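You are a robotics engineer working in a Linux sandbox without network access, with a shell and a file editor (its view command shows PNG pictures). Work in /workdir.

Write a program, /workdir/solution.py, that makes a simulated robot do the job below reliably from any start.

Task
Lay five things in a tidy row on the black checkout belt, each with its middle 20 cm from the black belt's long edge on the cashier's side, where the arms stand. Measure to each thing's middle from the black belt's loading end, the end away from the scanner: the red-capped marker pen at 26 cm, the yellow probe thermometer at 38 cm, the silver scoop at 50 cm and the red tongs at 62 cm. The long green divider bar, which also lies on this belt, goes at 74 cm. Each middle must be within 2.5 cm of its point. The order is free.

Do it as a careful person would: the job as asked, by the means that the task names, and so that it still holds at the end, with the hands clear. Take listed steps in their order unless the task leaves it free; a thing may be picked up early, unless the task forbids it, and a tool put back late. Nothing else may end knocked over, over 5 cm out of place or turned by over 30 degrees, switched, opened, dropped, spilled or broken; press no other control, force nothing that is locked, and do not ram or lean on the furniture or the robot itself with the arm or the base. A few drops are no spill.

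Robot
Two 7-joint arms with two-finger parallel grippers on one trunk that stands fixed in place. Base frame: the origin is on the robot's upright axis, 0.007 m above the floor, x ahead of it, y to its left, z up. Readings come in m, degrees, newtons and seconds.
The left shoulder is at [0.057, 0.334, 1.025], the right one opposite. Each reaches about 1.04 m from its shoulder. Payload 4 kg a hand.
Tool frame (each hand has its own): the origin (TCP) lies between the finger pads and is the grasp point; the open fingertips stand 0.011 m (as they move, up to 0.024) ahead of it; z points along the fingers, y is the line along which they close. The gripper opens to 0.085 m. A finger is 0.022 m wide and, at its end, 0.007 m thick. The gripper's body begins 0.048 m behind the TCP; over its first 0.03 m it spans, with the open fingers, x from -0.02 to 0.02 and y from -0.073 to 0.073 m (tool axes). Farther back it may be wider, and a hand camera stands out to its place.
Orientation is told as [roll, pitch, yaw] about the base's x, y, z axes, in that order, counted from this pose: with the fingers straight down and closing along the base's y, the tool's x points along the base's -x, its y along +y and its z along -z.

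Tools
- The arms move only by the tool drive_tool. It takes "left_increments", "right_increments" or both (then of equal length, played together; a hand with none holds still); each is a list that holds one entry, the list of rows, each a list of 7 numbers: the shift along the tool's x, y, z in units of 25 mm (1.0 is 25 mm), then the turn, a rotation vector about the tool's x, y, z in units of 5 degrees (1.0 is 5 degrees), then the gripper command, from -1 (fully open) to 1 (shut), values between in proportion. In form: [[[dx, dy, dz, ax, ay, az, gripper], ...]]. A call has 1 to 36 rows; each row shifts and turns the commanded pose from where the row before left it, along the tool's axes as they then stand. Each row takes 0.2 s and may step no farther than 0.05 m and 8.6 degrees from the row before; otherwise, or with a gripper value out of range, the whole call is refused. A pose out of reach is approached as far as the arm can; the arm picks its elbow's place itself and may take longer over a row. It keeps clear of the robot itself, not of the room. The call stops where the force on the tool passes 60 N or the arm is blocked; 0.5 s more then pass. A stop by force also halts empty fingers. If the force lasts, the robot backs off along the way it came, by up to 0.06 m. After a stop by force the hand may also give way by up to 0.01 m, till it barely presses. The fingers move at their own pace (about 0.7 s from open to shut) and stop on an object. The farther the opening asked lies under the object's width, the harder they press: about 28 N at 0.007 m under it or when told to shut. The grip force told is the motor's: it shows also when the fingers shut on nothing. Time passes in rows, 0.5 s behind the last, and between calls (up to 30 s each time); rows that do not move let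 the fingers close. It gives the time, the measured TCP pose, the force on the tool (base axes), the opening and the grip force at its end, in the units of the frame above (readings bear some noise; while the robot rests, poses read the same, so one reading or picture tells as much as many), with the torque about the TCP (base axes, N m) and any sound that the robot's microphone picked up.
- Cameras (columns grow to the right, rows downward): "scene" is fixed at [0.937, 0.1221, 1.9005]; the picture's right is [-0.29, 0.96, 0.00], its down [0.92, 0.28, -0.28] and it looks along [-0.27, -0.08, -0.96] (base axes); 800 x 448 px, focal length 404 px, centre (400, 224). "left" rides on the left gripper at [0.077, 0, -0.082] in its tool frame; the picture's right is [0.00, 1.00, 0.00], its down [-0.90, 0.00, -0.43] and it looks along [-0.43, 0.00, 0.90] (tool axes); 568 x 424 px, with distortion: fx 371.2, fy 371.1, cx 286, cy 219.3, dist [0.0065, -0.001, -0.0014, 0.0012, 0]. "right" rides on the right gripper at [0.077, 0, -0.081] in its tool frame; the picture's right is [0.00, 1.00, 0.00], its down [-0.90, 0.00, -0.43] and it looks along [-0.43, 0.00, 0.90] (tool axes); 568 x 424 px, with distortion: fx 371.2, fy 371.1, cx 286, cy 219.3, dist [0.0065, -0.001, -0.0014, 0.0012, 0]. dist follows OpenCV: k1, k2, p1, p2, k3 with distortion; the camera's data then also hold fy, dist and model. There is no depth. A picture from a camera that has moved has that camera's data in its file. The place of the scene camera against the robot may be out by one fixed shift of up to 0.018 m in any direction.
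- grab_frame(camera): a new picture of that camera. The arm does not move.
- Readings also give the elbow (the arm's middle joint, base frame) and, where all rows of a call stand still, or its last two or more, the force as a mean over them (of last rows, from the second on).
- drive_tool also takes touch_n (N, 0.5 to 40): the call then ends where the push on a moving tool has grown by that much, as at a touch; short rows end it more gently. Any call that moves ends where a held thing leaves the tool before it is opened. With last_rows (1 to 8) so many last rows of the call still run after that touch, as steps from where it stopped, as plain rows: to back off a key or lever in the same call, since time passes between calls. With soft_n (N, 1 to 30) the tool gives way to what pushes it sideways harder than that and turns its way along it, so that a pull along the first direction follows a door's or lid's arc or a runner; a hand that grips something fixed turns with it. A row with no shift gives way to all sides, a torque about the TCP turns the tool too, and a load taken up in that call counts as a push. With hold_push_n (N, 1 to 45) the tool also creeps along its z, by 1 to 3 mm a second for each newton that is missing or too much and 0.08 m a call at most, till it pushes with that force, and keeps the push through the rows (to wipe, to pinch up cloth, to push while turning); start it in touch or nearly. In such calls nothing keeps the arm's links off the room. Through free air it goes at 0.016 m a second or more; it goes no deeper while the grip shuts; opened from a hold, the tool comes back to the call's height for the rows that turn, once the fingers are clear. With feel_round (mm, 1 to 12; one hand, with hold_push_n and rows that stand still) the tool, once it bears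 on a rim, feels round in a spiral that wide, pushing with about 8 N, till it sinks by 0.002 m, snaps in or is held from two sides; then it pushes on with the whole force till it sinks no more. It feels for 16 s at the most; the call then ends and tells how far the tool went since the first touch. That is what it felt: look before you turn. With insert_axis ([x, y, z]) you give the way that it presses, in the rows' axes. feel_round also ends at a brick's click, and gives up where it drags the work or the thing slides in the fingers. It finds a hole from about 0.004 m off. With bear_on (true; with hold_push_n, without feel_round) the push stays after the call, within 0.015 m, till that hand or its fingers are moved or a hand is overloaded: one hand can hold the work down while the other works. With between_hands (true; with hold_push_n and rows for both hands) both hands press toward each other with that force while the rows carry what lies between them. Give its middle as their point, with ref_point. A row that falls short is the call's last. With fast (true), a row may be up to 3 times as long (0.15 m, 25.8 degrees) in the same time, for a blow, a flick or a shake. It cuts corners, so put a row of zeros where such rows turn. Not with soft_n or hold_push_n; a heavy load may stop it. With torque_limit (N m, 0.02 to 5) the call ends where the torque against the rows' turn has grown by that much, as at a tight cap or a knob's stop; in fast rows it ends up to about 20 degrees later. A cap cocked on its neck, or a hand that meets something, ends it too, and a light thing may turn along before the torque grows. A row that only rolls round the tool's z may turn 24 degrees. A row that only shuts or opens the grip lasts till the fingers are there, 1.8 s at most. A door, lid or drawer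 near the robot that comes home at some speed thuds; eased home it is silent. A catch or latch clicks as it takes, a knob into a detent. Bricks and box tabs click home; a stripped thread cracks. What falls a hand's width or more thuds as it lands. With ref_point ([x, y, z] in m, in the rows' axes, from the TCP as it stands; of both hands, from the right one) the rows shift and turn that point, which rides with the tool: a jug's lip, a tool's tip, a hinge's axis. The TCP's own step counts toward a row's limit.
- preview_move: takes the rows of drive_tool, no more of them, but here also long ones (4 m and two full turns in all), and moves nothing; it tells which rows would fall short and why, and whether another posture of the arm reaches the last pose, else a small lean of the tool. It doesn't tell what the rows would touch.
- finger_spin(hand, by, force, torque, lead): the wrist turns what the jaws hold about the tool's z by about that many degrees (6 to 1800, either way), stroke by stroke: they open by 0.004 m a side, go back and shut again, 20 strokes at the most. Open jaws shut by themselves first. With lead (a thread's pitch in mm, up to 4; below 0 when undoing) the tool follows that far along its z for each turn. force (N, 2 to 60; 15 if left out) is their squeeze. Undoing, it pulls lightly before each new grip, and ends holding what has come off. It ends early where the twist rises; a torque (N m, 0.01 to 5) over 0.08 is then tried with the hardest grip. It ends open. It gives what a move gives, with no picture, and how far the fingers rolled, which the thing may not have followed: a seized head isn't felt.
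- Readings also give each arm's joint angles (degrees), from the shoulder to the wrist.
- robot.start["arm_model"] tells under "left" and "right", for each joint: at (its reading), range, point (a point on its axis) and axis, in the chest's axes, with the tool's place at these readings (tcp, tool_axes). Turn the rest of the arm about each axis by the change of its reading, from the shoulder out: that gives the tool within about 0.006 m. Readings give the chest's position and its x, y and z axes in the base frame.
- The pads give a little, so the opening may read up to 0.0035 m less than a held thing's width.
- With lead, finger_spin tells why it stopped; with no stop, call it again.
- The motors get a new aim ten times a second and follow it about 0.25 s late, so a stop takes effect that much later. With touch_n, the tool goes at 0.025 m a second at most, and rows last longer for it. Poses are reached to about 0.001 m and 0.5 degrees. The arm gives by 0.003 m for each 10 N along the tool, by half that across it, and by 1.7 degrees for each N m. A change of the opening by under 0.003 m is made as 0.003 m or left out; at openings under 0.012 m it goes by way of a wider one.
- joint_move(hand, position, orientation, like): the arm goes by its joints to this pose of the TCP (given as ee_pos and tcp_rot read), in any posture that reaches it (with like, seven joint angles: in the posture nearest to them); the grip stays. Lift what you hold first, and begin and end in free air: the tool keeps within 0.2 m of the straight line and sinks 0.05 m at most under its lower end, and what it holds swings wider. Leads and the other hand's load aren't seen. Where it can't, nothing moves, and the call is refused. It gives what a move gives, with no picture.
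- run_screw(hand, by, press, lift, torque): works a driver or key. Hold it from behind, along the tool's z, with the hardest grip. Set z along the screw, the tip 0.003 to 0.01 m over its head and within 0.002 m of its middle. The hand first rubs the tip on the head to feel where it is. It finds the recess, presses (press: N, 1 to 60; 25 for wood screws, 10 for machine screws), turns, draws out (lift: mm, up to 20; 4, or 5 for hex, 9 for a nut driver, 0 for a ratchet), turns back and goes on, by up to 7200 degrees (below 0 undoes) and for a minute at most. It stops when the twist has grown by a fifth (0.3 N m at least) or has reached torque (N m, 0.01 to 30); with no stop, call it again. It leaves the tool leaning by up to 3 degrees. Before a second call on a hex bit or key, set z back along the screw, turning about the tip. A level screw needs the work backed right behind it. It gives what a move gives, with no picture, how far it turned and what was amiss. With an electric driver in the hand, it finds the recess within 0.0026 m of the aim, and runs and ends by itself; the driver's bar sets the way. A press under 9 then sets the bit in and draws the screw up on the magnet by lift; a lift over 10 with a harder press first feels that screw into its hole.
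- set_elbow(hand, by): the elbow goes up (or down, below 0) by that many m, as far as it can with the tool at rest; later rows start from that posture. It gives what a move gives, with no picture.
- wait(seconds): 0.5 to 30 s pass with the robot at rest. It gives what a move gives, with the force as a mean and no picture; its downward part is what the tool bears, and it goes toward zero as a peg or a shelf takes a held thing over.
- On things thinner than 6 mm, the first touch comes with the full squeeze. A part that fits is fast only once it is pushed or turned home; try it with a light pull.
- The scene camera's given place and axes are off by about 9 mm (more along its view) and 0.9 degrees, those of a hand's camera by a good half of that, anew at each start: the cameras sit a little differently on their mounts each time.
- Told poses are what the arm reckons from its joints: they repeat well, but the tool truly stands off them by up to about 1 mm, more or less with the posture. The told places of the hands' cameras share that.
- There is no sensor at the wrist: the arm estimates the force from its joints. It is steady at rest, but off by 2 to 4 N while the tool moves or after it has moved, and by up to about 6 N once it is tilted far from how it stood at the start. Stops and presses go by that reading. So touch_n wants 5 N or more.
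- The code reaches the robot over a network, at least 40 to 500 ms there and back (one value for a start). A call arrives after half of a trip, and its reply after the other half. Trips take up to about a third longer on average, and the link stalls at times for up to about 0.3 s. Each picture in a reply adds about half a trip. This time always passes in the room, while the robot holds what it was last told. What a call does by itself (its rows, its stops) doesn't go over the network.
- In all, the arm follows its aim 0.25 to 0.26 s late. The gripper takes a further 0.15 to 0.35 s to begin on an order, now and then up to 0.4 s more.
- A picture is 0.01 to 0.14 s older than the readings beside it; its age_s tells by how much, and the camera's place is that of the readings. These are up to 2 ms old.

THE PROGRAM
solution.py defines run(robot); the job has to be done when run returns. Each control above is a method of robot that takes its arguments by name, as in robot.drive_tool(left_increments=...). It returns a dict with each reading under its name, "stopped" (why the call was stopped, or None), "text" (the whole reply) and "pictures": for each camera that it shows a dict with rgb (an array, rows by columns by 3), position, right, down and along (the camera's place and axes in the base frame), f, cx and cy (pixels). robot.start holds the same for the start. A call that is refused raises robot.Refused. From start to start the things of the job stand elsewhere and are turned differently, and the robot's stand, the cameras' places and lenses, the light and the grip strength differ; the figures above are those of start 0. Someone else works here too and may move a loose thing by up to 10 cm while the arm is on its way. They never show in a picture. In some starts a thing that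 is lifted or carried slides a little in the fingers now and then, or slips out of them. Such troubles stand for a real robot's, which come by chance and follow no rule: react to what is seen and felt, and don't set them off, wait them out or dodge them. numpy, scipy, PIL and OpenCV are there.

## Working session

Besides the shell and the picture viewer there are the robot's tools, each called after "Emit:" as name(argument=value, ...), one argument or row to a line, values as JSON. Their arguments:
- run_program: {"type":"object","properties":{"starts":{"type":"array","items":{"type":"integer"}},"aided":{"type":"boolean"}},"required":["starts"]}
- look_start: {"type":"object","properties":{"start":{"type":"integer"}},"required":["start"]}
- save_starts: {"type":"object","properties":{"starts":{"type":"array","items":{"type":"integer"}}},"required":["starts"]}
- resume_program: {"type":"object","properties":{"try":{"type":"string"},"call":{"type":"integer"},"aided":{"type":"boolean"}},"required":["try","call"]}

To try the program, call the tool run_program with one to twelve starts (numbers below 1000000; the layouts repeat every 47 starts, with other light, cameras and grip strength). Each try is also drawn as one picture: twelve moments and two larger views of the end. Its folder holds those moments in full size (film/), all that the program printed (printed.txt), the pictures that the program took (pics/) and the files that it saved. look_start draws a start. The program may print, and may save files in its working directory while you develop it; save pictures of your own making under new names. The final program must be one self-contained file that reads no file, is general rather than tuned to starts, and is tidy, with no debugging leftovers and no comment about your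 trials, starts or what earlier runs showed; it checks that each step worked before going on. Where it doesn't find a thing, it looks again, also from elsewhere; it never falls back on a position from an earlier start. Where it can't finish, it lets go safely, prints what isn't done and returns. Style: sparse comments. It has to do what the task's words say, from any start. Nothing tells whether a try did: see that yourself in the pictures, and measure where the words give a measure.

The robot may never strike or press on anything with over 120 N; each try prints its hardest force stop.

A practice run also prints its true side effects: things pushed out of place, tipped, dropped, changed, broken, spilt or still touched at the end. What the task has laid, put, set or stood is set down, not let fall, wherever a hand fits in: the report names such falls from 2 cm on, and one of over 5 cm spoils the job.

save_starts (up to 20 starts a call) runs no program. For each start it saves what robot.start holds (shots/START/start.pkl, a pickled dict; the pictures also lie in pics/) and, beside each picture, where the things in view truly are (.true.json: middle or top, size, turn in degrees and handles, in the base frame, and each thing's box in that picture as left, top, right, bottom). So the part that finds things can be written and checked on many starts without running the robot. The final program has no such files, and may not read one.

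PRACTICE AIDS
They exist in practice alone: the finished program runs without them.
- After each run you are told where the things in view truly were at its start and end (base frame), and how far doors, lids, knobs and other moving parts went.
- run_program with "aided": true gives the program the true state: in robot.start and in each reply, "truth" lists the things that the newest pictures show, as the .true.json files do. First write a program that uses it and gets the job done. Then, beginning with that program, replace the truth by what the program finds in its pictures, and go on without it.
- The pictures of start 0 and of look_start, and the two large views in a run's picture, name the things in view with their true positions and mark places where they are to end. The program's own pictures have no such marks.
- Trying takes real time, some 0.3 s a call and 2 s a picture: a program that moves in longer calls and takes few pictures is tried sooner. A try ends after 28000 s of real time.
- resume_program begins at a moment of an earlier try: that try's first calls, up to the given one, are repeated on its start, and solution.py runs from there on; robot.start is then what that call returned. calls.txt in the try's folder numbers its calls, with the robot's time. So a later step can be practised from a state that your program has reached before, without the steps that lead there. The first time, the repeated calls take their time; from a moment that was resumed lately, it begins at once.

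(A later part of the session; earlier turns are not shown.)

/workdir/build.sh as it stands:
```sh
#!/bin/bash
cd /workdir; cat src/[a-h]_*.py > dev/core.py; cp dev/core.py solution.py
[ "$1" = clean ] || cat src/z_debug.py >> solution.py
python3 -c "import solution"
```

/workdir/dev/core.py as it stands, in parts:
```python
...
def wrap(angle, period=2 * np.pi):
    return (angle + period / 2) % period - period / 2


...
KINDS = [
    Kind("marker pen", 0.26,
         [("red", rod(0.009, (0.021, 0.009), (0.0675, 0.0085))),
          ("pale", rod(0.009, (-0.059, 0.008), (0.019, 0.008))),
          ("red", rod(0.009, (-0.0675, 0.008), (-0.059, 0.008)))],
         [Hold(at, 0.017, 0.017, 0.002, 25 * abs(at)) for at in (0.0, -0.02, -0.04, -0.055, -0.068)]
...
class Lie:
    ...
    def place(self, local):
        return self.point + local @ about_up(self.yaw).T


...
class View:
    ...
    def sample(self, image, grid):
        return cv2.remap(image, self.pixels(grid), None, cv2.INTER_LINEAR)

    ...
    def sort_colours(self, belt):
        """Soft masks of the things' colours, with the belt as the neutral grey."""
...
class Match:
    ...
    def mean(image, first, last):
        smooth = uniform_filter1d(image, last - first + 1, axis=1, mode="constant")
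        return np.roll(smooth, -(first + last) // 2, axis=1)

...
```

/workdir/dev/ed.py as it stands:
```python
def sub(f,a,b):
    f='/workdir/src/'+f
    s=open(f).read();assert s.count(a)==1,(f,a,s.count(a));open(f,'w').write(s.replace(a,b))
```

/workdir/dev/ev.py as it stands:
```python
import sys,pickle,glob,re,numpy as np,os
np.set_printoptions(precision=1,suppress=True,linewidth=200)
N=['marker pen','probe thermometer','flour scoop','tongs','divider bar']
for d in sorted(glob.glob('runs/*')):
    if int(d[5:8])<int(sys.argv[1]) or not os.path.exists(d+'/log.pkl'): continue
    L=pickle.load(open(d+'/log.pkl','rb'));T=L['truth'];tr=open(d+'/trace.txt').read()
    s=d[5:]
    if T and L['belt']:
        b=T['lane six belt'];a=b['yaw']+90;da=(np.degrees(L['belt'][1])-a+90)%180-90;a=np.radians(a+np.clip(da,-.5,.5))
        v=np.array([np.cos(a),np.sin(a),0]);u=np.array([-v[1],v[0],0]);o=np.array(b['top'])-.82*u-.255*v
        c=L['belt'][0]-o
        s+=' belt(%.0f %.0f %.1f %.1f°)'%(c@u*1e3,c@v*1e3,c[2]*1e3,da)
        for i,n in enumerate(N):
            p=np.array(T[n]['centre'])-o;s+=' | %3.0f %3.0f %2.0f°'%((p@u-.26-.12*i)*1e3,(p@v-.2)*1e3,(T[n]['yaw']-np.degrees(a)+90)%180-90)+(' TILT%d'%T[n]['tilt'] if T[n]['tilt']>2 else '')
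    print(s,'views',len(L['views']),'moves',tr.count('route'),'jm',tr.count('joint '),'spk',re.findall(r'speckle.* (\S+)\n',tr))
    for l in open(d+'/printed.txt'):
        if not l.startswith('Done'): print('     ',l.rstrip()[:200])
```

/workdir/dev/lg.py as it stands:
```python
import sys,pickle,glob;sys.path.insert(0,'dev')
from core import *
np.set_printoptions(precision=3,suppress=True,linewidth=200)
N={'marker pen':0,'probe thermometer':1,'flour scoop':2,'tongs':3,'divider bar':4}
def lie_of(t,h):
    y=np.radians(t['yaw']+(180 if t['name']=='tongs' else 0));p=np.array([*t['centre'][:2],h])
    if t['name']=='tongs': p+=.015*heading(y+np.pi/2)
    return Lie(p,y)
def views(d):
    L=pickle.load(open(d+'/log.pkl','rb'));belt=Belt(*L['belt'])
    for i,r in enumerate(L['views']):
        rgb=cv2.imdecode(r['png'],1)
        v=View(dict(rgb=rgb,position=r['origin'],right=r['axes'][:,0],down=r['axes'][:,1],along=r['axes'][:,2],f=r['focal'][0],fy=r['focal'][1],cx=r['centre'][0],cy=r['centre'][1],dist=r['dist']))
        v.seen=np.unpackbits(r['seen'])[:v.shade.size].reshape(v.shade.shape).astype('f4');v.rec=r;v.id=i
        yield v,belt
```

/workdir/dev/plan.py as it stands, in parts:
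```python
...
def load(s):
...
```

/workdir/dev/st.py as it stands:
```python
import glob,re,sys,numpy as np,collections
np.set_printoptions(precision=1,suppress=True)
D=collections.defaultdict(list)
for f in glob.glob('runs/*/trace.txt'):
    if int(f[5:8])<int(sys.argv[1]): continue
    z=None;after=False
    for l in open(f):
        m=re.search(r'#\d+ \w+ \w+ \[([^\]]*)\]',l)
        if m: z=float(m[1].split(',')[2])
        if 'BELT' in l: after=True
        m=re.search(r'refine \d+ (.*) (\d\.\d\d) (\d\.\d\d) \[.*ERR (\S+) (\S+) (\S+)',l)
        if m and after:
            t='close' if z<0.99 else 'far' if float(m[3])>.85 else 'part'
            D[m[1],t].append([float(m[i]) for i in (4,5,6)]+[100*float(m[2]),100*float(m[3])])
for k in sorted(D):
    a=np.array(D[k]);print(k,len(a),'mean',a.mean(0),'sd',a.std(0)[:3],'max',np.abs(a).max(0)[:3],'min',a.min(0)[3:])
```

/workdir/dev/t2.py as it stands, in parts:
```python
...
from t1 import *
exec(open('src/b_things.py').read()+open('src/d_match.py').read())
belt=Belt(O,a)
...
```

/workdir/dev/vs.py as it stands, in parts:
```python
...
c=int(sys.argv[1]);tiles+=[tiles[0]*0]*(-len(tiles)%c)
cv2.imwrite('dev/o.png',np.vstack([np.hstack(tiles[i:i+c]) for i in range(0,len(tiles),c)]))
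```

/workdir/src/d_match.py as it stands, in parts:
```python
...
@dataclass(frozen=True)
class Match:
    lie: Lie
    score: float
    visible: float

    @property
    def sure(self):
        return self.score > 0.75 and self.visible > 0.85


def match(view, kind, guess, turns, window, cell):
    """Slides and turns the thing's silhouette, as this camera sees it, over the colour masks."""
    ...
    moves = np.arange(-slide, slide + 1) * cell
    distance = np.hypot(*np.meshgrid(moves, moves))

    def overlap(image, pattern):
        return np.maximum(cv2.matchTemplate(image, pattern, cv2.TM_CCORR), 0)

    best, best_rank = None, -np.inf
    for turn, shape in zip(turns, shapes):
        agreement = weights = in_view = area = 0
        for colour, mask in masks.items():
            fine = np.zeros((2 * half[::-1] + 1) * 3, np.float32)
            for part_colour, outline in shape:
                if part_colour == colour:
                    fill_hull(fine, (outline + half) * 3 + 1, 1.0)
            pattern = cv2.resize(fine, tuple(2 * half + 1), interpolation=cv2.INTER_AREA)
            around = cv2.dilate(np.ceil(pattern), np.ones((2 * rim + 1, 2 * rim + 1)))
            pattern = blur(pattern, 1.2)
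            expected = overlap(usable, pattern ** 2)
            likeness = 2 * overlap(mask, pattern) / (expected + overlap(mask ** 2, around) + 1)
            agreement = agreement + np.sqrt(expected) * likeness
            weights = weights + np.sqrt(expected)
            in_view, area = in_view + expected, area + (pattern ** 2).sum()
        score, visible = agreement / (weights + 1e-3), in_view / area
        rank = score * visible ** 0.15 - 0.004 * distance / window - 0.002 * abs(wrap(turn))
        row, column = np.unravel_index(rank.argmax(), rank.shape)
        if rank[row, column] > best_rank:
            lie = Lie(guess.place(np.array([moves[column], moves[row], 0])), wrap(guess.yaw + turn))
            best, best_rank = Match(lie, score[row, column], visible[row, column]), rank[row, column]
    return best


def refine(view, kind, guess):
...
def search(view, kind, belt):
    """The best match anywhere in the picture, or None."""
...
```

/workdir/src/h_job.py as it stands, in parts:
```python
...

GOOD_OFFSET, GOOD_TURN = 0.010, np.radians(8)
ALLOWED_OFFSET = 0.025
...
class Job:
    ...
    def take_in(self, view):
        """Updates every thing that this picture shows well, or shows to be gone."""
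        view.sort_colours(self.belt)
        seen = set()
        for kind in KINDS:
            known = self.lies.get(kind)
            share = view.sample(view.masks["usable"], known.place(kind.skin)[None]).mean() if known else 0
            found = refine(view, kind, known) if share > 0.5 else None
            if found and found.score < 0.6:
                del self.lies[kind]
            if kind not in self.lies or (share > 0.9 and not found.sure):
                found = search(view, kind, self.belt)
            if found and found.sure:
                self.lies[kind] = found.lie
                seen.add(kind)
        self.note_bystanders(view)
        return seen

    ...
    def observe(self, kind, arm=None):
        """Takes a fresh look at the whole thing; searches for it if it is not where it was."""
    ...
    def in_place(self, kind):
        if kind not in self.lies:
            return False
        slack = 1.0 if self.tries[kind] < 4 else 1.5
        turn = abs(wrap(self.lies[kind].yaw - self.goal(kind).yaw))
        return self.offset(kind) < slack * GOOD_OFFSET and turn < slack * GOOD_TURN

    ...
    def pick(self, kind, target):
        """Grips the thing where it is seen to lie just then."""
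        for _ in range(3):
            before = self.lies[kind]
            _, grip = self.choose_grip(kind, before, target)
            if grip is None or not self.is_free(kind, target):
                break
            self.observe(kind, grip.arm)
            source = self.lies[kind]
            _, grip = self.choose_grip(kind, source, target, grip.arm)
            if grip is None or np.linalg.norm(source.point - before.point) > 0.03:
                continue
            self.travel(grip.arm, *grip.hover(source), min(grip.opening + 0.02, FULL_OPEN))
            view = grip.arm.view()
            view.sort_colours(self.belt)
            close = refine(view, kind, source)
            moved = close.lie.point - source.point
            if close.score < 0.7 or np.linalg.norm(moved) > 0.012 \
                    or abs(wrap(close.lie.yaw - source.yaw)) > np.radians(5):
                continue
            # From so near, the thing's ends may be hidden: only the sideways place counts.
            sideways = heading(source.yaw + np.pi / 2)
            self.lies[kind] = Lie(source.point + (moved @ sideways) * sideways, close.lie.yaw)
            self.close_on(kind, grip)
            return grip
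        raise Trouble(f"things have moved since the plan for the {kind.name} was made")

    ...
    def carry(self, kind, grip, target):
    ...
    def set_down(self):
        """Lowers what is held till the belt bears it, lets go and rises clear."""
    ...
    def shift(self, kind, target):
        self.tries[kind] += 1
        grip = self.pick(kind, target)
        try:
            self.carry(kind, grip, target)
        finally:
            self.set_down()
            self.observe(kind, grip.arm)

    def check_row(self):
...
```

Emit:
run_program(
  starts=[145,172,173,174,175,177,178,179,181,183,186,187],
  aided=true,
)

```text
start 145: the program ran to its end; ended at 200 s after 102 calls; force stops 0; side effects: none; picture: runs/013_start145/film.png
truly, at the start (base frame, m): marker pen middle [0.784, 0.029, 0.889], turned 7.0 degrees; lane six belt top [0.798, 0.361, 0.88], turned -83.0 degrees; probe thermometer middle [0.841, 0.083, 0.89], turned 7.0 degrees; flour scoop middle [0.833, 0.178, 0.9], turned 7.0 degrees; tongs middle [0.758, 0.322, 0.895], turned -173.0 degrees; divider bar middle [0.842, 0.5, 0.897], turned 7.0 degrees
truly, at the end (base frame, m): marker pen middle [0.807, -0.203, 0.889], turned 7.0 degrees; lane six belt top [0.798, 0.361, 0.88], turned -83.0 degrees; probe thermometer middle [0.796, -0.082, 0.89], turned 7.0 degrees; flour scoop middle [0.782, 0.038, 0.9], turned 7.0 degrees; tongs middle [0.764, 0.141, 0.895], turned -179.0 degrees; divider bar middle [0.755, 0.276, 0.897], turned 6.0 degrees
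truly, parts that move: thermometer key slides from 0 (shut) to 4 (open) mm: -0 at the start, -0 to -0 on the way, -0 at the end
Done: marker pen 2 mm from its point.
Done: probe thermometer 4 mm from its point.
Done: scoop 6 mm from its point.
Done: tongs 6 mm from its point.
Done: divider bar 1 mm from its point.

start 172: the program ran to its end; ended at 260 s after 105 calls; force stops 0; side effects: none; picture: runs/013_start172/film.png
truly, at the start (base frame, m): marker pen middle [0.662, -0.01, 0.897], turned -3.0 degrees; lane six belt top [0.849, 0.238, 0.888], turned -93.0 degrees; probe thermometer middle [0.87, 0.09, 0.898], turned -3.0 degrees; flour scoop middle [0.95, 0.184, 0.908], turned -3.0 degrees; tongs middle [0.908, 0.309, 0.903], turned 177.0 degrees; divider bar middle [0.834, 0.406, 0.905], turned -3.0 degrees
truly, at the end (base frame, m): marker pen middle [0.765, -0.319, 0.897], turned -3.0 degrees; lane six belt top [0.849, 0.238, 0.888], turned -93.0 degrees; probe thermometer middle [0.771, -0.2, 0.898], turned -3.0 degrees; flour scoop middle [0.777, -0.081, 0.908], turned -3.0 degrees; tongs middle [0.779, 0.032, 0.903], turned 176.0 degrees; divider bar middle [0.789, 0.16, 0.905], turned -3.0 degrees; thermometer key middle [0.684, -0.195, 0.912], slid to -0.0 (shut 0.0, open 0.004)
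truly, parts that move: thermometer key slides from 0 (shut) to 4 (open) mm: -0 at the start, -0 to -0 on the way, -0 at the end
Done: marker pen 1 mm from its point.
Done: probe thermometer 2 mm from its point.
Done: scoop 2 mm from its point.
Done: tongs 6 mm from its point.
Done: divider bar 2 mm from its point.

start 173: the program ran to its end; ended at 236 s after 102 calls; force stops 0; side effects: none; picture: runs/013_start173/film.png
truly, at the start (base frame, m): marker pen middle [0.824, -0.148, 0.898], turned -7.0 degrees; lane six belt top [0.839, 0.172, 0.889], turned -97.0 degrees; probe thermometer middle [0.904, -0.001, 0.899], turned -7.0 degrees; flour scoop middle [0.849, 0.113, 0.909], turned -7.0 degrees; tongs middle [0.936, 0.201, 0.904], turned 173.0 degrees; divider bar middle [0.808, 0.336, 0.906], turned -7.0 degrees
truly, at the end (base frame, m): marker pen middle [0.717, -0.379, 0.898], turned -6.0 degrees; lane six belt top [0.839, 0.172, 0.889], turned -97.0 degrees; probe thermometer middle [0.732, -0.258, 0.899], turned -6.0 degrees; flour scoop middle [0.748, -0.139, 0.909], turned -6.0 degrees; tongs middle [0.758, -0.028, 0.904], turned 173.0 degrees; divider bar middle [0.777, 0.099, 0.906], turned -6.0 degrees; thermometer key middle [0.645, -0.249, 0.913], slid to -0.0 (shut 0.0, open 0.004)
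truly, parts that move: thermometer key slides from 0 (shut) to 4 (open) mm: -0 at the start, -0 to -0 on the way, -0 at the end
Done: marker pen 3 mm from its point.
Done: probe thermometer 3 mm from its point.
Done: scoop 6 mm from its point.
Done: tongs 4 mm from its point.
Done: divider bar 1 mm from its point.

start 174: the program ran to its end; ended at 282 s after 125 calls; force stops 0; side effects: none; picture: runs/013_start174/film.png
truly, at the start (base frame, m): marker pen middle [0.738, 0.059, 0.893], turned 5.0 degrees; lane six belt top [0.774, 0.314, 0.884], turned -85.0 degrees; probe thermometer middle [0.715, 0.199, 0.894], turned 5.0 degrees; flour scoop middle [0.718, 0.285, 0.905], turned 5.0 degrees; tongs middle [0.662, 0.405, 0.899], turned -175.0 degrees; divider bar middle [0.827, 0.497, 0.901], turned 5.0 degrees; thermometer key middle [0.629, 0.191, 0.908], slid to -0.0 (shut 0.0, open 0.004)
truly, at the end (base frame, m): marker pen middle [0.77, -0.248, 0.894], turned 5.0 degrees; lane six belt top [0.774, 0.314, 0.884], turned -85.0 degrees; probe thermometer middle [0.76, -0.13, 0.894], turned 5.0 degrees; flour scoop middle [0.747, -0.012, 0.905], turned 5.0 degrees; tongs middle [0.734, 0.101, 0.899], turned -175.0 degrees; divider bar middle [0.725, 0.23, 0.901], turned 5.0 degrees
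truly, parts that move: thermometer key slides from 0 (shut) to 4 (open) mm: -0 at the start, -0 to -0 on the way, -0 at the end
Trying again: the tongs slipped from the fingers.
Done: marker pen 1 mm from its point.
Done: probe thermometer 1 mm from its point.
Done: scoop 2 mm from its point.
Done: tongs 3 mm from its point.
Done: divider bar 1 mm from its point.

start 175: the program ran to its end; ended at 239 s after 106 calls; force stops 0; side effects: none; picture: runs/013_start175/film.png
truly, at the start (base frame, m): marker pen middle [0.685, 0.052, 0.889], turned 179.0 degrees; lane six belt top [0.817, -0.191, 0.88], turned 89.0 degrees; probe thermometer middle [0.807, 0.001, 0.89], turned 179.0 degrees; flour scoop middle [0.77, -0.072, 0.901], turned 179.0 degrees; tongs middle [0.779, -0.196, 0.895], turned -1.0 degrees; divider bar middle [0.78, -0.418, 0.897], turned 179.0 degrees; gum pack middle [0.708, 0.475, 0.923], turned 89.0 degrees
truly, at the end (base frame, m): marker pen middle [0.886, 0.37, 0.889], turned 179.0 degrees; lane six belt top [0.817, -0.191, 0.88], turned 89.0 degrees; probe thermometer middle [0.883, 0.248, 0.89], turned 179.0 degrees; flour scoop middle [0.879, 0.127, 0.901], turned 179.0 degrees; tongs middle [0.879, 0.018, 0.895], turned -4.0 degrees; divider bar middle [0.873, -0.109, 0.897], turned 179.0 degrees; gum pack middle [0.708, 0.475, 0.923], turned 89.0 degrees
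truly, parts that move: thermometer key slides from 0 (shut) to 4 (open) mm: -0 at the start, -0 to -0 on the way, -0 at the end
Done: marker pen 0 mm from its point.
Done: probe thermometer 1 mm from its point.
Done: scoop 1 mm from its point.
Done: tongs 4 mm from its point.
Done: divider bar 2 mm from its point.

start 177: the program ran to its end; ended at 224 s after 121 calls; force stops 0; side effects: none; picture: runs/013_start177/film.png
truly, at the start (base frame, m): marker pen middle [0.721, -0.162, 0.888], turned 2.0 degrees; lane six belt top [0.817, 0.292, 0.879], turned -88.0 degrees; probe thermometer middle [0.792, -0.01, 0.889], turned 2.0 degrees; flour scoop middle [0.803, 0.099, 0.899], turned 2.0 degrees; tongs middle [0.709, 0.236, 0.894], turned -178.0 degrees; divider bar middle [0.786, 0.445, 0.896], turned 2.0 degrees; thermometer key middle [0.705, -0.013, 0.903], slid to -0.0 (shut 0.0, open 0.004)
truly, at the end (base frame, m): marker pen middle [0.783, -0.269, 0.888], turned 2.0 degrees; lane six belt top [0.817, 0.292, 0.879], turned -88.0 degrees; probe thermometer middle [0.777, -0.149, 0.889], turned 2.0 degrees; flour scoop middle [0.775, -0.029, 0.899], turned 3.0 degrees; tongs middle [0.767, 0.084, 0.894], turned -178.0 degrees; divider bar middle [0.767, 0.211, 0.896], turned 2.0 degrees
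truly, parts that move: thermometer key slides from 0 (shut) to 4 (open) mm: -0 at the start, -0 to -0 on the way, -0 at the end
Trying again: the probe thermometer slipped from the fingers.
Done: marker pen 3 mm from its point.
Done: probe thermometer 3 mm from its point.
Done: scoop 3 mm from its point.
Done: tongs 3 mm from its point.
Done: divider bar 3 mm from its point.

start 178: the program ran to its end; ended at 203 s after 102 calls; force stops 0; side effects: none; picture: runs/013_start178/film.png
truly, at the start (base frame, m): marker pen middle [0.701, -0.264, 0.902], turned 1.0 degrees; lane six belt top [0.842, 0.252, 0.893], turned -89.0 degrees; probe thermometer middle [0.746, -0.148, 0.903], turned 1.0 degrees; flour scoop middle [0.796, 0.039, 0.913], turned 1.0 degrees; tongs middle [0.73, 0.165, 0.908], turned -179.0 degrees; divider bar middle [0.906, 0.364, 0.91], turned 1.0 degrees
truly, at the end (base frame, m): marker pen middle [0.802, -0.313, 0.902], turned 1.0 degrees; lane six belt top [0.842, 0.252, 0.893], turned -89.0 degrees; probe thermometer middle [0.799, -0.192, 0.903], turned 1.0 degrees; flour scoop middle [0.797, -0.072, 0.913], turned 1.0 degrees; tongs middle [0.788, 0.04, 0.908], turned -180.0 degrees; divider bar middle [0.786, 0.168, 0.91], turned 1.0 degrees; thermometer key middle [0.712, -0.193, 0.917], slid to -0.0 (shut 0.0, open 0.004)
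truly, parts that move: thermometer key slides from 0 (shut) to 4 (open) mm: -0 at the start, -0 to -0 on the way, -0 at the end
Done: marker pen 3 mm from its point.
Done: probe thermometer 3 mm from its point.
Done: scoop 2 mm from its point.
Done: tongs 9 mm from its point.
Done: divider bar 2 mm from its point.

start 179: the program ran to its end; ended at 250 s after 122 calls; force stops 0; side effects: none; picture: runs/013_start179/film.png
truly, at the start (base frame, m): marker pen middle [0.543, 0.577, 0.887], turned 42.0 degrees; lane six belt top [0.378, 0.774, 0.878], turned -48.0 degrees; probe thermometer middle [0.428, 0.64, 0.888], turned 42.0 degrees; flour scoop middle [0.358, 0.697, 0.899], turned 42.0 degrees; tongs middle [0.256, 0.842, 0.893], turned -138.0 degrees; divider bar middle [0.099, 1.053, 0.895], turned 42.0 degrees; thermometer key middle [0.364, 0.581, 0.902], slid to -0.0 (shut 0.0, open 0.004)
truly, at the end (base frame, m): marker pen middle [0.716, 0.318, 0.887], turned 43.0 degrees; lane six belt top [0.378, 0.774, 0.878], turned -48.0 degrees; probe thermometer middle [0.636, 0.408, 0.888], turned 42.0 degrees; flour scoop middle [0.555, 0.498, 0.899], turned 42.0 degrees; tongs middle [0.476, 0.579, 0.893], turned -139.0 degrees; divider bar middle [0.394, 0.674, 0.895], turned 42.0 degrees; thermometer key middle [0.571, 0.349, 0.902], slid to -0.0 (shut 0.0, open 0.004)
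truly, parts that move: thermometer key slides from 0 (shut) to 4 (open) mm: -0 at the start, -0 to -0 on the way, -0 at the end
Trying again: the marker pen slipped from the fingers.
Done: marker pen 2 mm from its point.
Done: probe thermometer 2 mm from its point.
Done: scoop 2 mm from its point.
Done: tongs 2 mm from its point.
Done: divider bar 1 mm from its point.

start 181: the program ran to its end; ended at 226 s after 119 calls; force stops 0; side effects: none; picture: runs/013_start181/film.png
truly, at the start (base frame, m): marker pen middle [0.706, -0.072, 0.896], turned 7.0 degrees; lane six belt top [0.758, 0.331, 0.887], turned -83.0 degrees; probe thermometer middle [0.642, 0.044, 0.897], turned 7.0 degrees; flour scoop middle [0.648, 0.153, 0.908], turned 7.0 degrees; tongs middle [0.657, 0.248, 0.902], turned -173.0 degrees; divider bar middle [0.685, 0.689, 0.904], turned 7.0 degrees; thermometer key middle [0.556, 0.034, 0.911], slid to -0.0 (shut 0.0, open 0.004)
truly, at the end (base frame, m): marker pen middle [0.769, -0.233, 0.896], turned 7.0 degrees; lane six belt top [0.758, 0.331, 0.887], turned -83.0 degrees; probe thermometer middle [0.857, -0.1, 0.897], turned 7.0 degrees; flour scoop middle [0.74, 0.007, 0.908], turned 7.0 degrees; tongs middle [0.724, 0.119, 0.902], turned -173.0 degrees; divider bar middle [0.712, 0.246, 0.904], turned 6.0 degrees
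truly, parts that move: thermometer key slides from 0 (shut) to 4 (open) mm: -0 at the start, -0 to -0 on the way, -0 at the end
Trying again: the divider bar slipped from the fingers.
Done: marker pen 1 mm from its point.
Done: probe thermometer 2 mm from its point.
Done: scoop 2 mm from its point.
Done: tongs 5 mm from its point.
Done: divider bar 0 mm from its point.

start 183: the program ran to its end; ended at 224 s after 105 calls; force stops 0; side effects: none; picture: runs/013_start183/film.png
truly, at the start (base frame, m): marker pen middle [0.809, -0.138, 0.901], turned 5.0 degrees; lane six belt top [0.792, 0.24, 0.892], turned -85.0 degrees; probe thermometer middle [0.764, -0.088, 0.902], turned 5.0 degrees; flour scoop middle [0.912, 0.023, 0.913], turned 5.0 degrees; tongs middle [0.79, 0.087, 0.907], turned -175.0 degrees; divider bar middle [0.741, 0.432, 0.909], turned 5.0 degrees; thermometer key middle [0.677, -0.096, 0.916], slid to -0.0 (shut 0.0, open 0.004)
truly, at the end (base frame, m): marker pen middle [0.786, -0.324, 0.901], turned 5.0 degrees; lane six belt top [0.792, 0.24, 0.892], turned -85.0 degrees; probe thermometer middle [0.775, -0.204, 0.902], turned 4.0 degrees; flour scoop middle [0.765, -0.084, 0.913], turned 5.0 degrees; tongs middle [0.75, 0.028, 0.907], turned -175.0 degrees; divider bar middle [0.743, 0.155, 0.909], turned 5.0 degrees; thermometer key middle [0.688, -0.21, 0.916], slid to -0.0 (shut 0.0, open 0.004)
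truly, parts that move: thermometer key slides from 0 (shut) to 4 (open) mm: -0 at the start, -0 to -0 on the way, -0 at the end
Done: marker pen 3 mm from its point.
Done: probe thermometer 1 mm from its point.
Done: scoop 1 mm from its point.
Done: tongs 5 mm from its point.
Done: divider bar 0 mm from its point.

start 186: the program ran to its end; ended at 220 s after 112 calls; force stops 0; side effects: none; picture: runs/013_start186/film.png
truly, at the start (base frame, m): marker pen middle [0.691, 0.027, 0.885], turned 4.0 degrees; lane six belt top [0.779, 0.325, 0.876], turned -86.0 degrees; probe thermometer middle [0.681, 0.093, 0.886], turned 4.0 degrees; flour scoop middle [0.671, 0.207, 0.897], turned 4.0 degrees; tongs middle [0.68, 0.36, 0.891], turned -176.0 degrees; divider bar middle [0.713, 0.544, 0.893], turned 4.0 degrees; thermometer key middle [0.594, 0.087, 0.9], slid to -0.0 (shut 0.0, open 0.004)
truly, at the end (base frame, m): marker pen middle [0.763, -0.237, 0.885], turned 4.0 degrees; lane six belt top [0.779, 0.325, 0.876], turned -86.0 degrees; probe thermometer middle [0.754, -0.117, 0.886], turned 4.0 degrees; flour scoop middle [0.744, 0.004, 0.897], turned 4.0 degrees; tongs middle [0.733, 0.114, 0.891], turned -177.0 degrees; divider bar middle [0.728, 0.242, 0.893], turned 4.0 degrees
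truly, parts that move: thermometer key slides from 0 (shut) to 4 (open) mm: -0 at the start, -0 to -0 on the way, -0 at the end
Done: marker pen 4 mm from its point.
Done: probe thermometer 2 mm from its point.
Done: scoop 3 mm from its point.
Done: tongs 4 mm from its point.
Done: divider bar 1 mm from its point.

start 187: the program ran to its end; ended at 216 s after 103 calls; force stops 0; side effects: none; picture: runs/013_start187/film.png
truly, at the start (base frame, m): marker pen middle [0.676, -0.175, 0.895], turned -1.0 degrees; lane six belt top [0.81, 0.223, 0.886], turned -91.0 degrees; probe thermometer middle [0.815, -0.061, 0.896], turned -1.0 degrees; flour scoop middle [0.892, 0.103, 0.907], turned -1.0 degrees; tongs middle [0.81, 0.23, 0.901], turned 179.0 degrees; divider bar middle [0.872, 0.301, 0.903], turned -1.0 degrees; thermometer key middle [0.728, -0.06, 0.91], slid to -0.0 (shut 0.0, open 0.004)
truly, at the end (base frame, m): marker pen middle [0.746, -0.337, 0.895], turned -1.0 degrees; lane six belt top [0.81, 0.223, 0.886], turned -91.0 degrees; probe thermometer middle [0.749, -0.216, 0.896], turned -1.0 degrees; flour scoop middle [0.749, -0.096, 0.907], turned 0.0 degrees; tongs middle [0.747, 0.016, 0.901], turned -177.0 degrees; divider bar middle [0.752, 0.146, 0.903], turned -1.0 degrees; thermometer key middle [0.662, -0.214, 0.91], slid to -0.0 (shut 0.0, open 0.004)
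truly, parts that move: thermometer key slides from 0 (shut) to 4 (open) mm: -0 at the start, -0 to -0 on the way, -0 at the end
Done: marker pen 2 mm from its point.
Done: probe thermometer 2 mm from its point.
Done: scoop 5 mm from its point.
Done: tongs 8 mm from its point.
Done: divider bar 2 mm from its point.
```

```bash
cd /workdir && python3 dev/ev.py 13 | cut -c1-170 | grep -v Trying; python3 dev/st.py 10
```

```text
013_start145 belt(1 -2 -0.5 -0.1°) |  -1  -4  0° |   0  -0  0° |   1   0  0° | -14  -5 -6° |   1   2 -1° views 23 moves 5 jm 2 spk ['0.0000', '0.0000', '0.0900']
013_start172 belt(-1 -1 -0.1 -0.0°) |  -1   0  0° |  -1   0  0° |  -2  -0  0° |  -9  -4 -1° |  -1  -1  0° views 24 moves 5 jm 2 spk ['0.0000', '0.0000', '0.0984']
013_start173 belt(-0 1 -1.0 0.5°) |  -1  -3  1° |   1  -2  1° |   1   0  1° |  -8  -3 -0° |   0   2  1° views 23 moves 5 jm 2 spk ['0.0000', '0.0000', '0.0944']
013_start174 belt(-0 2 -0.2 0.0°) |   1   2 -0° TILT144 |  -1   2 -0° |  -2  -1 -0° |  -9  -4 -0° |   1  -1 -0° views 30 moves 6 jm 2 spk ['0.0000', '0.0000', '0.0957']
013_start175 belt(-3 508 0.2 -0.3°) |  -2  -2  0° |  -0  -1  0° |   1   0  0° | -10  -2 -3° |  -3   1  0° views 24 moves 5 jm 2 spk ['0.0784', '0.0759', '0.1061']
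013_start177 belt(1 -1 -0.9 0.3°) |   1  -2 -0° |   1  -3 -0° |   1   0  1° |  -6  -3 -0° |   1   2 -0° views 29 moves 6 jm 2 spk ['0.0000', '0.0000', '0.0994']
013_start178 belt(-3 5 0.2 0.1°) |  -4   4 -0° |  -3   3 -0° |  -3   4 -0° | -11  -3 -1° |  -3  -3 -0° views 23 moves 5 jm 2 spk ['0.0000', '0.0000', '0.0860']
013_start179 belt(-3 1 -0.1 0.2°) |  -5  -1  1° |  -4  -0 -0° |  -3   0 -0° | -10  -4 -1° |  -5  -0 -0° views 31 moves 6 jm 2 spk ['0.0000', '0.0000', '0.0803']
013_start181 belt(0 1 0.0 -0.3°) |  -1   0  0° |   0 103  0° |   0  -1  0° |  -7  -3  0° |   1  -1 -1° views 28 moves 6 jm 2 spk ['0.0000', '0.0000', '0.1012']
013_start183 belt(-0 1 -0.1 -0.2°) |  -2   2  0° |  -1   1 -1° |  -1   1  0° |  -8  -4  0° |  -1  -1  0° views 24 moves 5 jm 2 spk ['0.0000', '0.0000', '0.1145']
013_start186 belt(1 2 -0.5 -0.2°) |   0   1  0° |   1   0  0° |   2  -1  0° |  -7  -5 -1° |   1  -1  0° views 28 moves 5 jm 2 spk ['0.0000', '0.0000', '0.1134']
013_start187 belt(1 -1 -0.6 0.0°) |  -1   0 -0° |   0   1 -0° |   0  -1  1° |  -8  -5  4° |   2  -2 -0° views 23 moves 5 jm 2 spk ['0.0000', '0.0005', '0.0893']
('divider bar', 'close') 47 mean [  0.   -0.1  -0.1 100.   47.5] sd [2.4 0.7 0.3] max [6.9 2.1 0.8] min [100.  41.]
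('divider bar', 'far') 139 mean [-0.2 -0.7 -0.  96.7 99.7] sd [2.5 9.  0.3] max [ 7.2 74.1  1.1] min [ 0. 86.]
('divider bar', 'part') 30 mean [ 0.1 -0.8 -0.2 98.9 66. ] sd [3.1 1.6 0.4] max [6.5 4.  0.9] min [96. 55.]
('marker pen', 'close') 45 mean [ 0.6  0.7 -0.4 96.8 94.1] sd [1.2 1.  0.5] max [3.5 2.4 1.6] min [96. 82.]
('marker pen', 'far') 174 mean [ 0.9  0.2 -0.5 95.5 99.8] sd [2.6 8.1 2.3] max [26.4 86.4 28.8] min [ 0. 92.]
('probe thermometer', 'close') 42 mean [-3.1 -0.2 -0.2 98.4 91.3] sd [15.4  0.9  0.4] max [101.3   2.7   1.1] min [97. 64.]
('probe thermometer', 'far') 216 mean [-2.5  0.2 -0.2 97.8 99.4] sd [15.1  1.9  0.5] max [101.3   7.8   1.6] min [77. 88.]
('probe thermometer', 'part') 49 mean [-0.6  0.2 -0.3 98.1 73.9] sd [1.4 1.8 0.6] max [3.3 5.1 2.3] min [74. 47.]
('scoop', 'close') 43 mean [ 2.1  1.3 -0.6 98.7 76.3] sd [2.2 1.  0.4] max [7.2 4.2 1.8] min [97. 61.]
('scoop', 'far') 297 mean [ 0.1  1.5 -0.5 97.4 98.3] sd [2.2 2.  0.7] max [7.1 7.8 2.3] min [92. 86.]
('scoop', 'part') 14 mean [-1.8 -0.3 -1.6 96.9 74.5] sd [3.2 2.5 3.4] max [ 6.3  4.2 12. ] min [84. 59.]
('tongs', 'close') 48 mean [-1.9  0.9 -0.9 86.3 67. ] sd [20.   7.5  3.2] max [100.4  51.7  13.7] min [39. 52.]
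('tongs', 'far') 235 mean [ 0.9 -0.6  0.  90.8 99.1] sd [7.3 6.5 2.2] max [79.1 47.3 14.7] min [24. 86.]
('tongs', 'part') 29 mean [ 2.2 -0.6 -0.1 91.1 69.7] sd [3.3 1.9 0.6] max [10.8  5.5  1.2] min [85. 50.]
```

```bash
cd /workdir && grep "refine.*probe" runs/013_start181/trace.txt | cut -c1-120; grep "tongs" runs/013_start145/trace.txt | tail -n 16 | cut -c1-120;  grep -h "refine.*tongs 0\.[0-7]" runs/01[0-3]*/trace.txt | awk '$1>70' | cut -c1-120; grep -l "refine.*tongs 0\.[5-7]" runs/01[0-3]*/trace.txt
```

```text
  31.2 refine 4 probe thermometer 0.95 0.22 [0.643 0.043 0.885] 7.7 ERR 0.9 -0.6 0.7
  38.0 refine 5 probe thermometer 0.99 0.92 [0.544 0.032 0.885] -172.8 ERR -98.5 -0.3 0.2
  62.7 refine 5 probe thermometer 0.98 0.93 [0.544 0.032 0.887] -172.8 ERR -98.5 -0.3 0.2
  92.7 refine 11 probe thermometer 0.99 0.89 [0.541 0.032 0.887] -172.8 ERR -101.3 0.5 0.2
  94.9 refine 12 probe thermometer 0.99 0.90 [0.541 0.032 0.887] -172.8 ERR -101.3 0.5 0.2
 115.7 refine 13 probe thermometer 0.78 1.00 [ 0.758 -0.112  0.887] -172.8 ERR -99.8 0.5 0.2
 141.6 refine 16 probe thermometer 0.81 0.98 [ 0.758 -0.11   0.887] -172.8 ERR -99.8 2.5 0.2
 215.6 refine 26 probe thermometer 0.79 1.00 [ 0.758 -0.11   0.887] -173.3 ERR -99.8 2.5 -0.3
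 222.2 refine 27 probe thermometer 0.77 1.00 [ 0.758 -0.11   0.887] -172.8 ERR -99.8 1.7 0.2
 114.7 refine 12 tongs 0.90 0.69 [0.756 0.335 0.88 ] 5.9 ERR -0.4 -2.0 -1.1
 134.8 grip tongs 0.00 ('left', 0.01, 0.003, 25, 0.01, 0) 0.0s
 134.8 NEXT ('tongs', array([0.627, 0.2  , 0.   ])) 0.0s
 134.8 grip tongs 0.00 ('left', 0.01, 0.003, 25, 0.01, 0) 0.0s
 137.9 refine 15 tongs 0.93 1.00 [0.757 0.337 0.88 ] 6.9 ERR 0.5 -0.1 -0.1
 137.9 grip tongs 0.00 ('left', 0.01, 0.003, 25, 0.01, 0) 0.0s
 140.2 refine 16 tongs 0.90 0.69 [0.757 0.337 0.88 ] 6.4 ERR 0.5 -0.1 -0.6
 147.2       TRUE tongs [0.758, 0.339, 0.895] 179.0 0
 149.0       TRUE tongs [0.758, 0.339, 0.925] 179.0 0
 151.6       TRUE tongs [0.766, 0.166, 0.925] 179.0 0
 153.1       TRUE tongs [0.768, 0.161, 0.895] -180.0 0
 155.9       TRUE tongs [0.764, 0.141, 0.895] -179.0 0
 159.5 refine 17 tongs 0.94 1.00 [0.764 0.156 0.88 ] 1.4 ERR -0.1 -0.1 0.4
 187.1 refine 20 tongs 0.93 1.00 [0.762 0.157 0.88 ] 1.4 ERR -1.7 0.7 0.4
 189.3 refine 21 tongs 0.93 1.00 [0.764 0.156 0.88 ] 1.4 ERR 0.3 -0.5 0.4
 195.9 refine 22 tongs 0.90 1.00 [0.767 0.159 0.88 ] 0.9 ERR 3.4 2.7 -0.1
 173.3 refine 18 tongs 0.66 1.00 [0.74  0.087 0.887] 7.6 ERR 5.0 -39.1 12.6
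 187.2 refine 17 tongs 0.63 1.00 [0.713 0.319 0.877] 18.7 ERR 3.7 -41.5 12.7
 177.7 refine 18 tongs 0.58 1.00 [0.752 0.041 0.877] 14.5 ERR 4.1 -40.9 12.5
 204.3 refine 21 tongs 0.64 1.00 [0.726 0.172 0.884] 15.5 ERR 7.3 -40.0 12.5
 157.5 refine 19 tongs 0.44 0.61 [0.728 0.338 0.878] 14.3 ERR 10.9 1.4 -13.7
 159.8 refine 20 tongs 0.28 1.00 [0.718 0.317 0.878] 14.3 ERR -8.8 -13.9 -14.7
 175.7 refine 20 tongs 0.41 0.58 [0.218 0.847 0.878] 38.7 ERR -100.4 51.7 -13.3
 178.2 refine 21 tongs 0.26 1.00 [0.241 0.87  0.878] 38.7 ERR -68.2 47.3 -13.3
 148.4 refine 17 tongs 0.39 0.58 [0.655 0.377 0.876] 8.9 ERR -92.9 6.1 -12.1
 150.7 refine 18 tongs 0.24 1.00 [0.669 0.38  0.876] 11.4 ERR -79.1 3.1 -9.6
runs/010_start104/trace.txt
runs/012_start143/trace.txt
runs/012_start166/trace.txt
runs/012_start170/trace.txt
runs/013_start172/trace.txt
runs/013_start174/trace.txt
```

```bash
cd /workdir && cat > /tmp/e7.py <<'E'
import sys; sys.path.insert(0,'/workdir/dev')
from ed import sub
sub('d_match.py','''class Match:
    lie: Lie
    score: float
    visible: float

    @property
    def sure(self):
        return self.score > 0.75 and self.visible > 0.85
''','''class Match:
    """`weakest` is the score of the colour that fits worst."""
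    lie: Lie
    score: float
    weakest: float
    visible: float

    @property
    def sure(self):
        return self.score > 0.75 and self.weakest > 0.4 and self.visible > 0.85
''')
sub('d_match.py','''        agreement = weights = in_view = area = 0
''','''        likeness, weights, in_view = [], [], []
''')
sub('d_match.py','''            likeness = 2 * overlap(mask, pattern) / (expected + overlap(mask ** 2, around) + 1)
            agreement = agreement + np.sqrt(expected) * likeness
            weights = weights + np.sqrt(expected)
            in_view, area = in_view + expected, area + (pattern ** 2).sum()
        score, visible = agreement / (weights + 1e-3), in_view / area
''','''            likeness.append(2 * overlap(mask, pattern) / (expected + overlap(mask ** 2, around) + 1))
            weights.append(np.sqrt(expected) + 1e-3)
            in_view.append(expected / (pattern ** 2).sum())
        score, visible = np.average(likeness, axis=0, weights=weights), np.mean(in_view, axis=0)
''')
sub('d_match.py','''            best, best_rank = Match(lie, score[row, column], visible[row, column]), rank[row, column]
''','''            weakest = min(each[row, column] for each in likeness)
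            best, best_rank = Match(lie, score[row, column], weakest, visible[row, column]), rank[row, column]
''')
sub('h_job.py','''            found = refine(view, kind, known) if share > 0.5 else None
            if found and found.score < 0.6:
                del self.lies[kind]
            if kind not in self.lies or (share > 0.9 and not found.sure):
                found = search(view, kind, self.belt)
            if found and found.sure:
                self.lies[kind] = found.lie
                seen.add(kind)
''','''            found = [refine(view, kind, known)] if share > 0.5 else []
            if found and found[0].score < 0.6:
                del self.lies[kind]
            if not known or (found and found[0].score < 0.9):
                found.append(search(view, kind, self.belt))
            if sure := [each for each in found if each and each.sure]:
                self.lies[kind] = max(sure, key=lambda each: each.score).lie
                seen.add(kind)
''')
sub('h_job.py','''        """Grips the thing where it is seen to lie just then."""''','''        """Grips the thing where it is seen to lie just then, unless that is its place."""''')
sub('h_job.py','''            self.observe(kind, grip.arm)
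            source = self.lies[kind]
''','''            self.observe(kind, grip.arm)
            if self.in_place(kind):
                return None
            source = self.lies[kind]
''')
sub('h_job.py','''        grip = self.pick(kind, target)
        try:
            self.carry(kind, grip, target)
        finally:
            self.set_down()
            self.observe(kind, grip.arm)
''','''        if grip := self.pick(kind, target):
            try:
                self.carry(kind, grip, target)
            finally:
                self.set_down()
                self.observe(kind, grip.arm)
''')
sub('h_job.py','GOOD_TURN = 0.010,','GOOD_TURN = 0.009,')
E
python3 /tmp/e7.py && ./build.sh
cat > dev/reg.py <<'E'
from lg import *
import time,os
cv2.setNumThreads(1)
part=int(sys.argv[1]);out=[]
ds=[d for d in sorted(glob.glob('runs/*')) if os.path.exists(d+'/log.pkl') and int(d[5:8])>=int(sys.argv[2])]
for n,d in enumerate(ds[part::2]):
    for v,belt in views(d):
        if v.origin[2]-belt.height<.22 or (v.id>8 and (v.id+n)%3): continue
        v.sort_colours(belt)
        for name,i in N.items():
            if name not in v.rec['truth']: continue
            k=KINDS[i];l=lie_of(v.rec['truth'][name],belt.height)
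            share=v.sample(v.masks['usable'],l.place(k.skin)[None]).mean()
            t=time.time();m=search(v,k,belt);t=time.time()-t
            e=(np.linalg.norm(m.lie.point-l.point)*1000,abs(np.degrees(wrap(m.lie.yaw-l.yaw,np.pi if i==4 else 2*np.pi))),m.score,m.weakest,m.visible,m.sure) if m else (999,0,0,0,0,0)
            out.append((d[5:],v.id,i,share,t,*e))
    pickle.dump(out,open(f'/tmp/reg{part}.pkl','wb'))
E
cat > dev/reg2.py <<'E'
import pickle,numpy as np
np.set_printoptions(precision=2,suppress=True,linewidth=200)
R=sum((pickle.load(open(f'/tmp/reg{p}.pkl','rb')) for p in (0,1)),[]);print(len(R),len({r[0] for r in R}))
for i in range(5):
    r=[x for x in R if x[2]==i];a=np.array([x[3:] for x in r],float)
    right=(a[:,2]<15)&(a[:,3]<8);full=a[:,0]>.98
    print(i,'n',len(r),'t %.2f'%a[:,1].mean(),'full',full.sum(),'found',(full&right&(a[:,7]>0)).sum(),'min score/weak',a[full&right][:,4:6].min(0),'WRONG SURE',(~right&(a[:,7]>0)).sum())
    for j in np.flatnonzero(full&~(right&(a[:,7]>0)))[:6]: print('    missed',r[j][:2],a[j])
    w=np.flatnonzero(~right&(a[:,6]>.7));w=w[np.argsort(-a[w,4])][:4]
    for j in w: print('    wrong ',r[j][:2],a[j])
E
export OMP_NUM_THREADS=1; (timeout 570 python3 dev/reg.py 0 8 & timeout 570 python3 dev/reg.py 1 8; wait); python3 dev/reg2.py
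```

```text
3105 53
0 n 621 t 0.14 full 233 found 233 min score/weak [0.92 0.88] WRONG SURE 0
    wrong  ('012_start163', 13) [  0.     0.14 697.41   4.35   0.72   0.61   0.76   0.  ]
    wrong  ('013_start179', 6) [  0.     0.18 387.4    3.74   0.69   0.53   0.81   0.  ]
    wrong  ('010_start106', 9) [  0.     0.15 469.85  93.91   0.66   0.47   0.98   0.  ]
    wrong  ('012_start145', 0) [  0.     0.2  283.98 177.58   0.66   0.47   0.79   0.  ]
1 n 621 t 0.13 full 183 found 183 min score/weak [0.95 0.92] WRONG SURE 0
    wrong  ('011_start34', 19) [  0.35   0.19  99.25 179.83   0.75   0.     0.72   0.  ]
2 n 621 t 0.12 full 174 found 174 min score/weak [0.87 0.87] WRONG SURE 0
3 n 621 t 0.22 full 126 found 126 min score/weak [0.87 0.73] WRONG SURE 0
    wrong  ('013_start178', 2) [  0.     0.28 482.3  173.62   0.47   0.44   0.81   0.  ]
    wrong  ('010_start107', 5) [  0.     0.3  381.32 174.39   0.46   0.42   0.82   0.  ]
    wrong  ('011_start108', 4) [  0.     0.31 357.6  175.55   0.45   0.41   0.83   0.  ]
    wrong  ('010_start108', 4) [  0.     0.29 356.3  174.53   0.44   0.4    0.84   0.  ]
4 n 621 t 0.07 full 80 found 79 min score/weak [0.94 0.94] WRONG SURE 0
    missed ('010_start101', 5) [  1.     0.29 101.94   0.11   0.95   0.95   0.8    0.  ]
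    wrong  ('010_start101', 5) [  1.     0.29 101.94   0.11   0.95   0.95   0.8    0.  ]
```

```bash
cd /workdir && python3 - <<'E'
import pickle
R=sum((pickle.load(open(f'/tmp/reg{p}.pkl','rb')) for p in (0,1)),[])
for i in (2,3,4):
    print([(r[0],r[1],round(float(r[7]),2),round(r[5])) for r in sorted([r for r in R if r[2]==i and r[3]>.98],key=lambda r:r[7])[:5]])
print([(r[0],r[1],round(float(r[7]),2),round(r[5])) for r in sorted([r for r in R if r[2]==4 and r[10]],key=lambda r:-r[5])[:5]])
E
cat > dev/vm.py <<'E'
from lg import *
tiles=[]
for a in sys.argv[1:]:
    d,i=a.split(':');v,b=[(v,b) for v,b in views('runs/'+d) if v.id==int(i)][0];im=v.rgb[...,::-1].astype('u1').copy();cv2.putText(im,a,(5,20),0,.6,(0,0,255),2);v.sort_colours(b)
    m=sum(v.masks[c][...,None]*np.array(k) for c,k in dict(red=(0,0,255),yellow=(0,255,255),green=(0,200,0),blue=(255,0,0),pale=(255,255,255),bare=(50,50,50)).items())
    tiles.append(np.hstack([im,np.clip(m,0,255).astype('u1')]))
cv2.imwrite('dev/o.png',np.vstack(tiles))
E
python3 dev/vm.py 010_start101:5 012_start163:13
```

```text
[('010_start113', 4, 0.87, 5), ('011_start34', 22, 0.94, 6), ('009_start39', 21, 0.94, 2), ('012_start166', 6, 0.94, 4), ('010_start106', 21, 0.94, 4)]
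[('013_start183', 6, 0.87, 3), ('009_start34', 25, 0.88, 3), ('009_start20', 5, 0.89, 4), ('009_start44', 28, 0.89, 1), ('009_start17', 5, 0.89, 5)]
[('012_start141', 19, 0.94, 3), ('010_start101', 5, 0.95, 102), ('012_start166', 21, 0.95, 3), ('010_start101', 24, 0.95, 3), ('009_start17', 5, 0.96, 4)]
[('010_start103', 5, 0.99, 9), ('011_start108', 6, 0.96, 8), ('009_start39', 6, 1.0, 7), ('012_start145', 5, 0.99, 7), ('010_start101', 4, 0.99, 7)]
```

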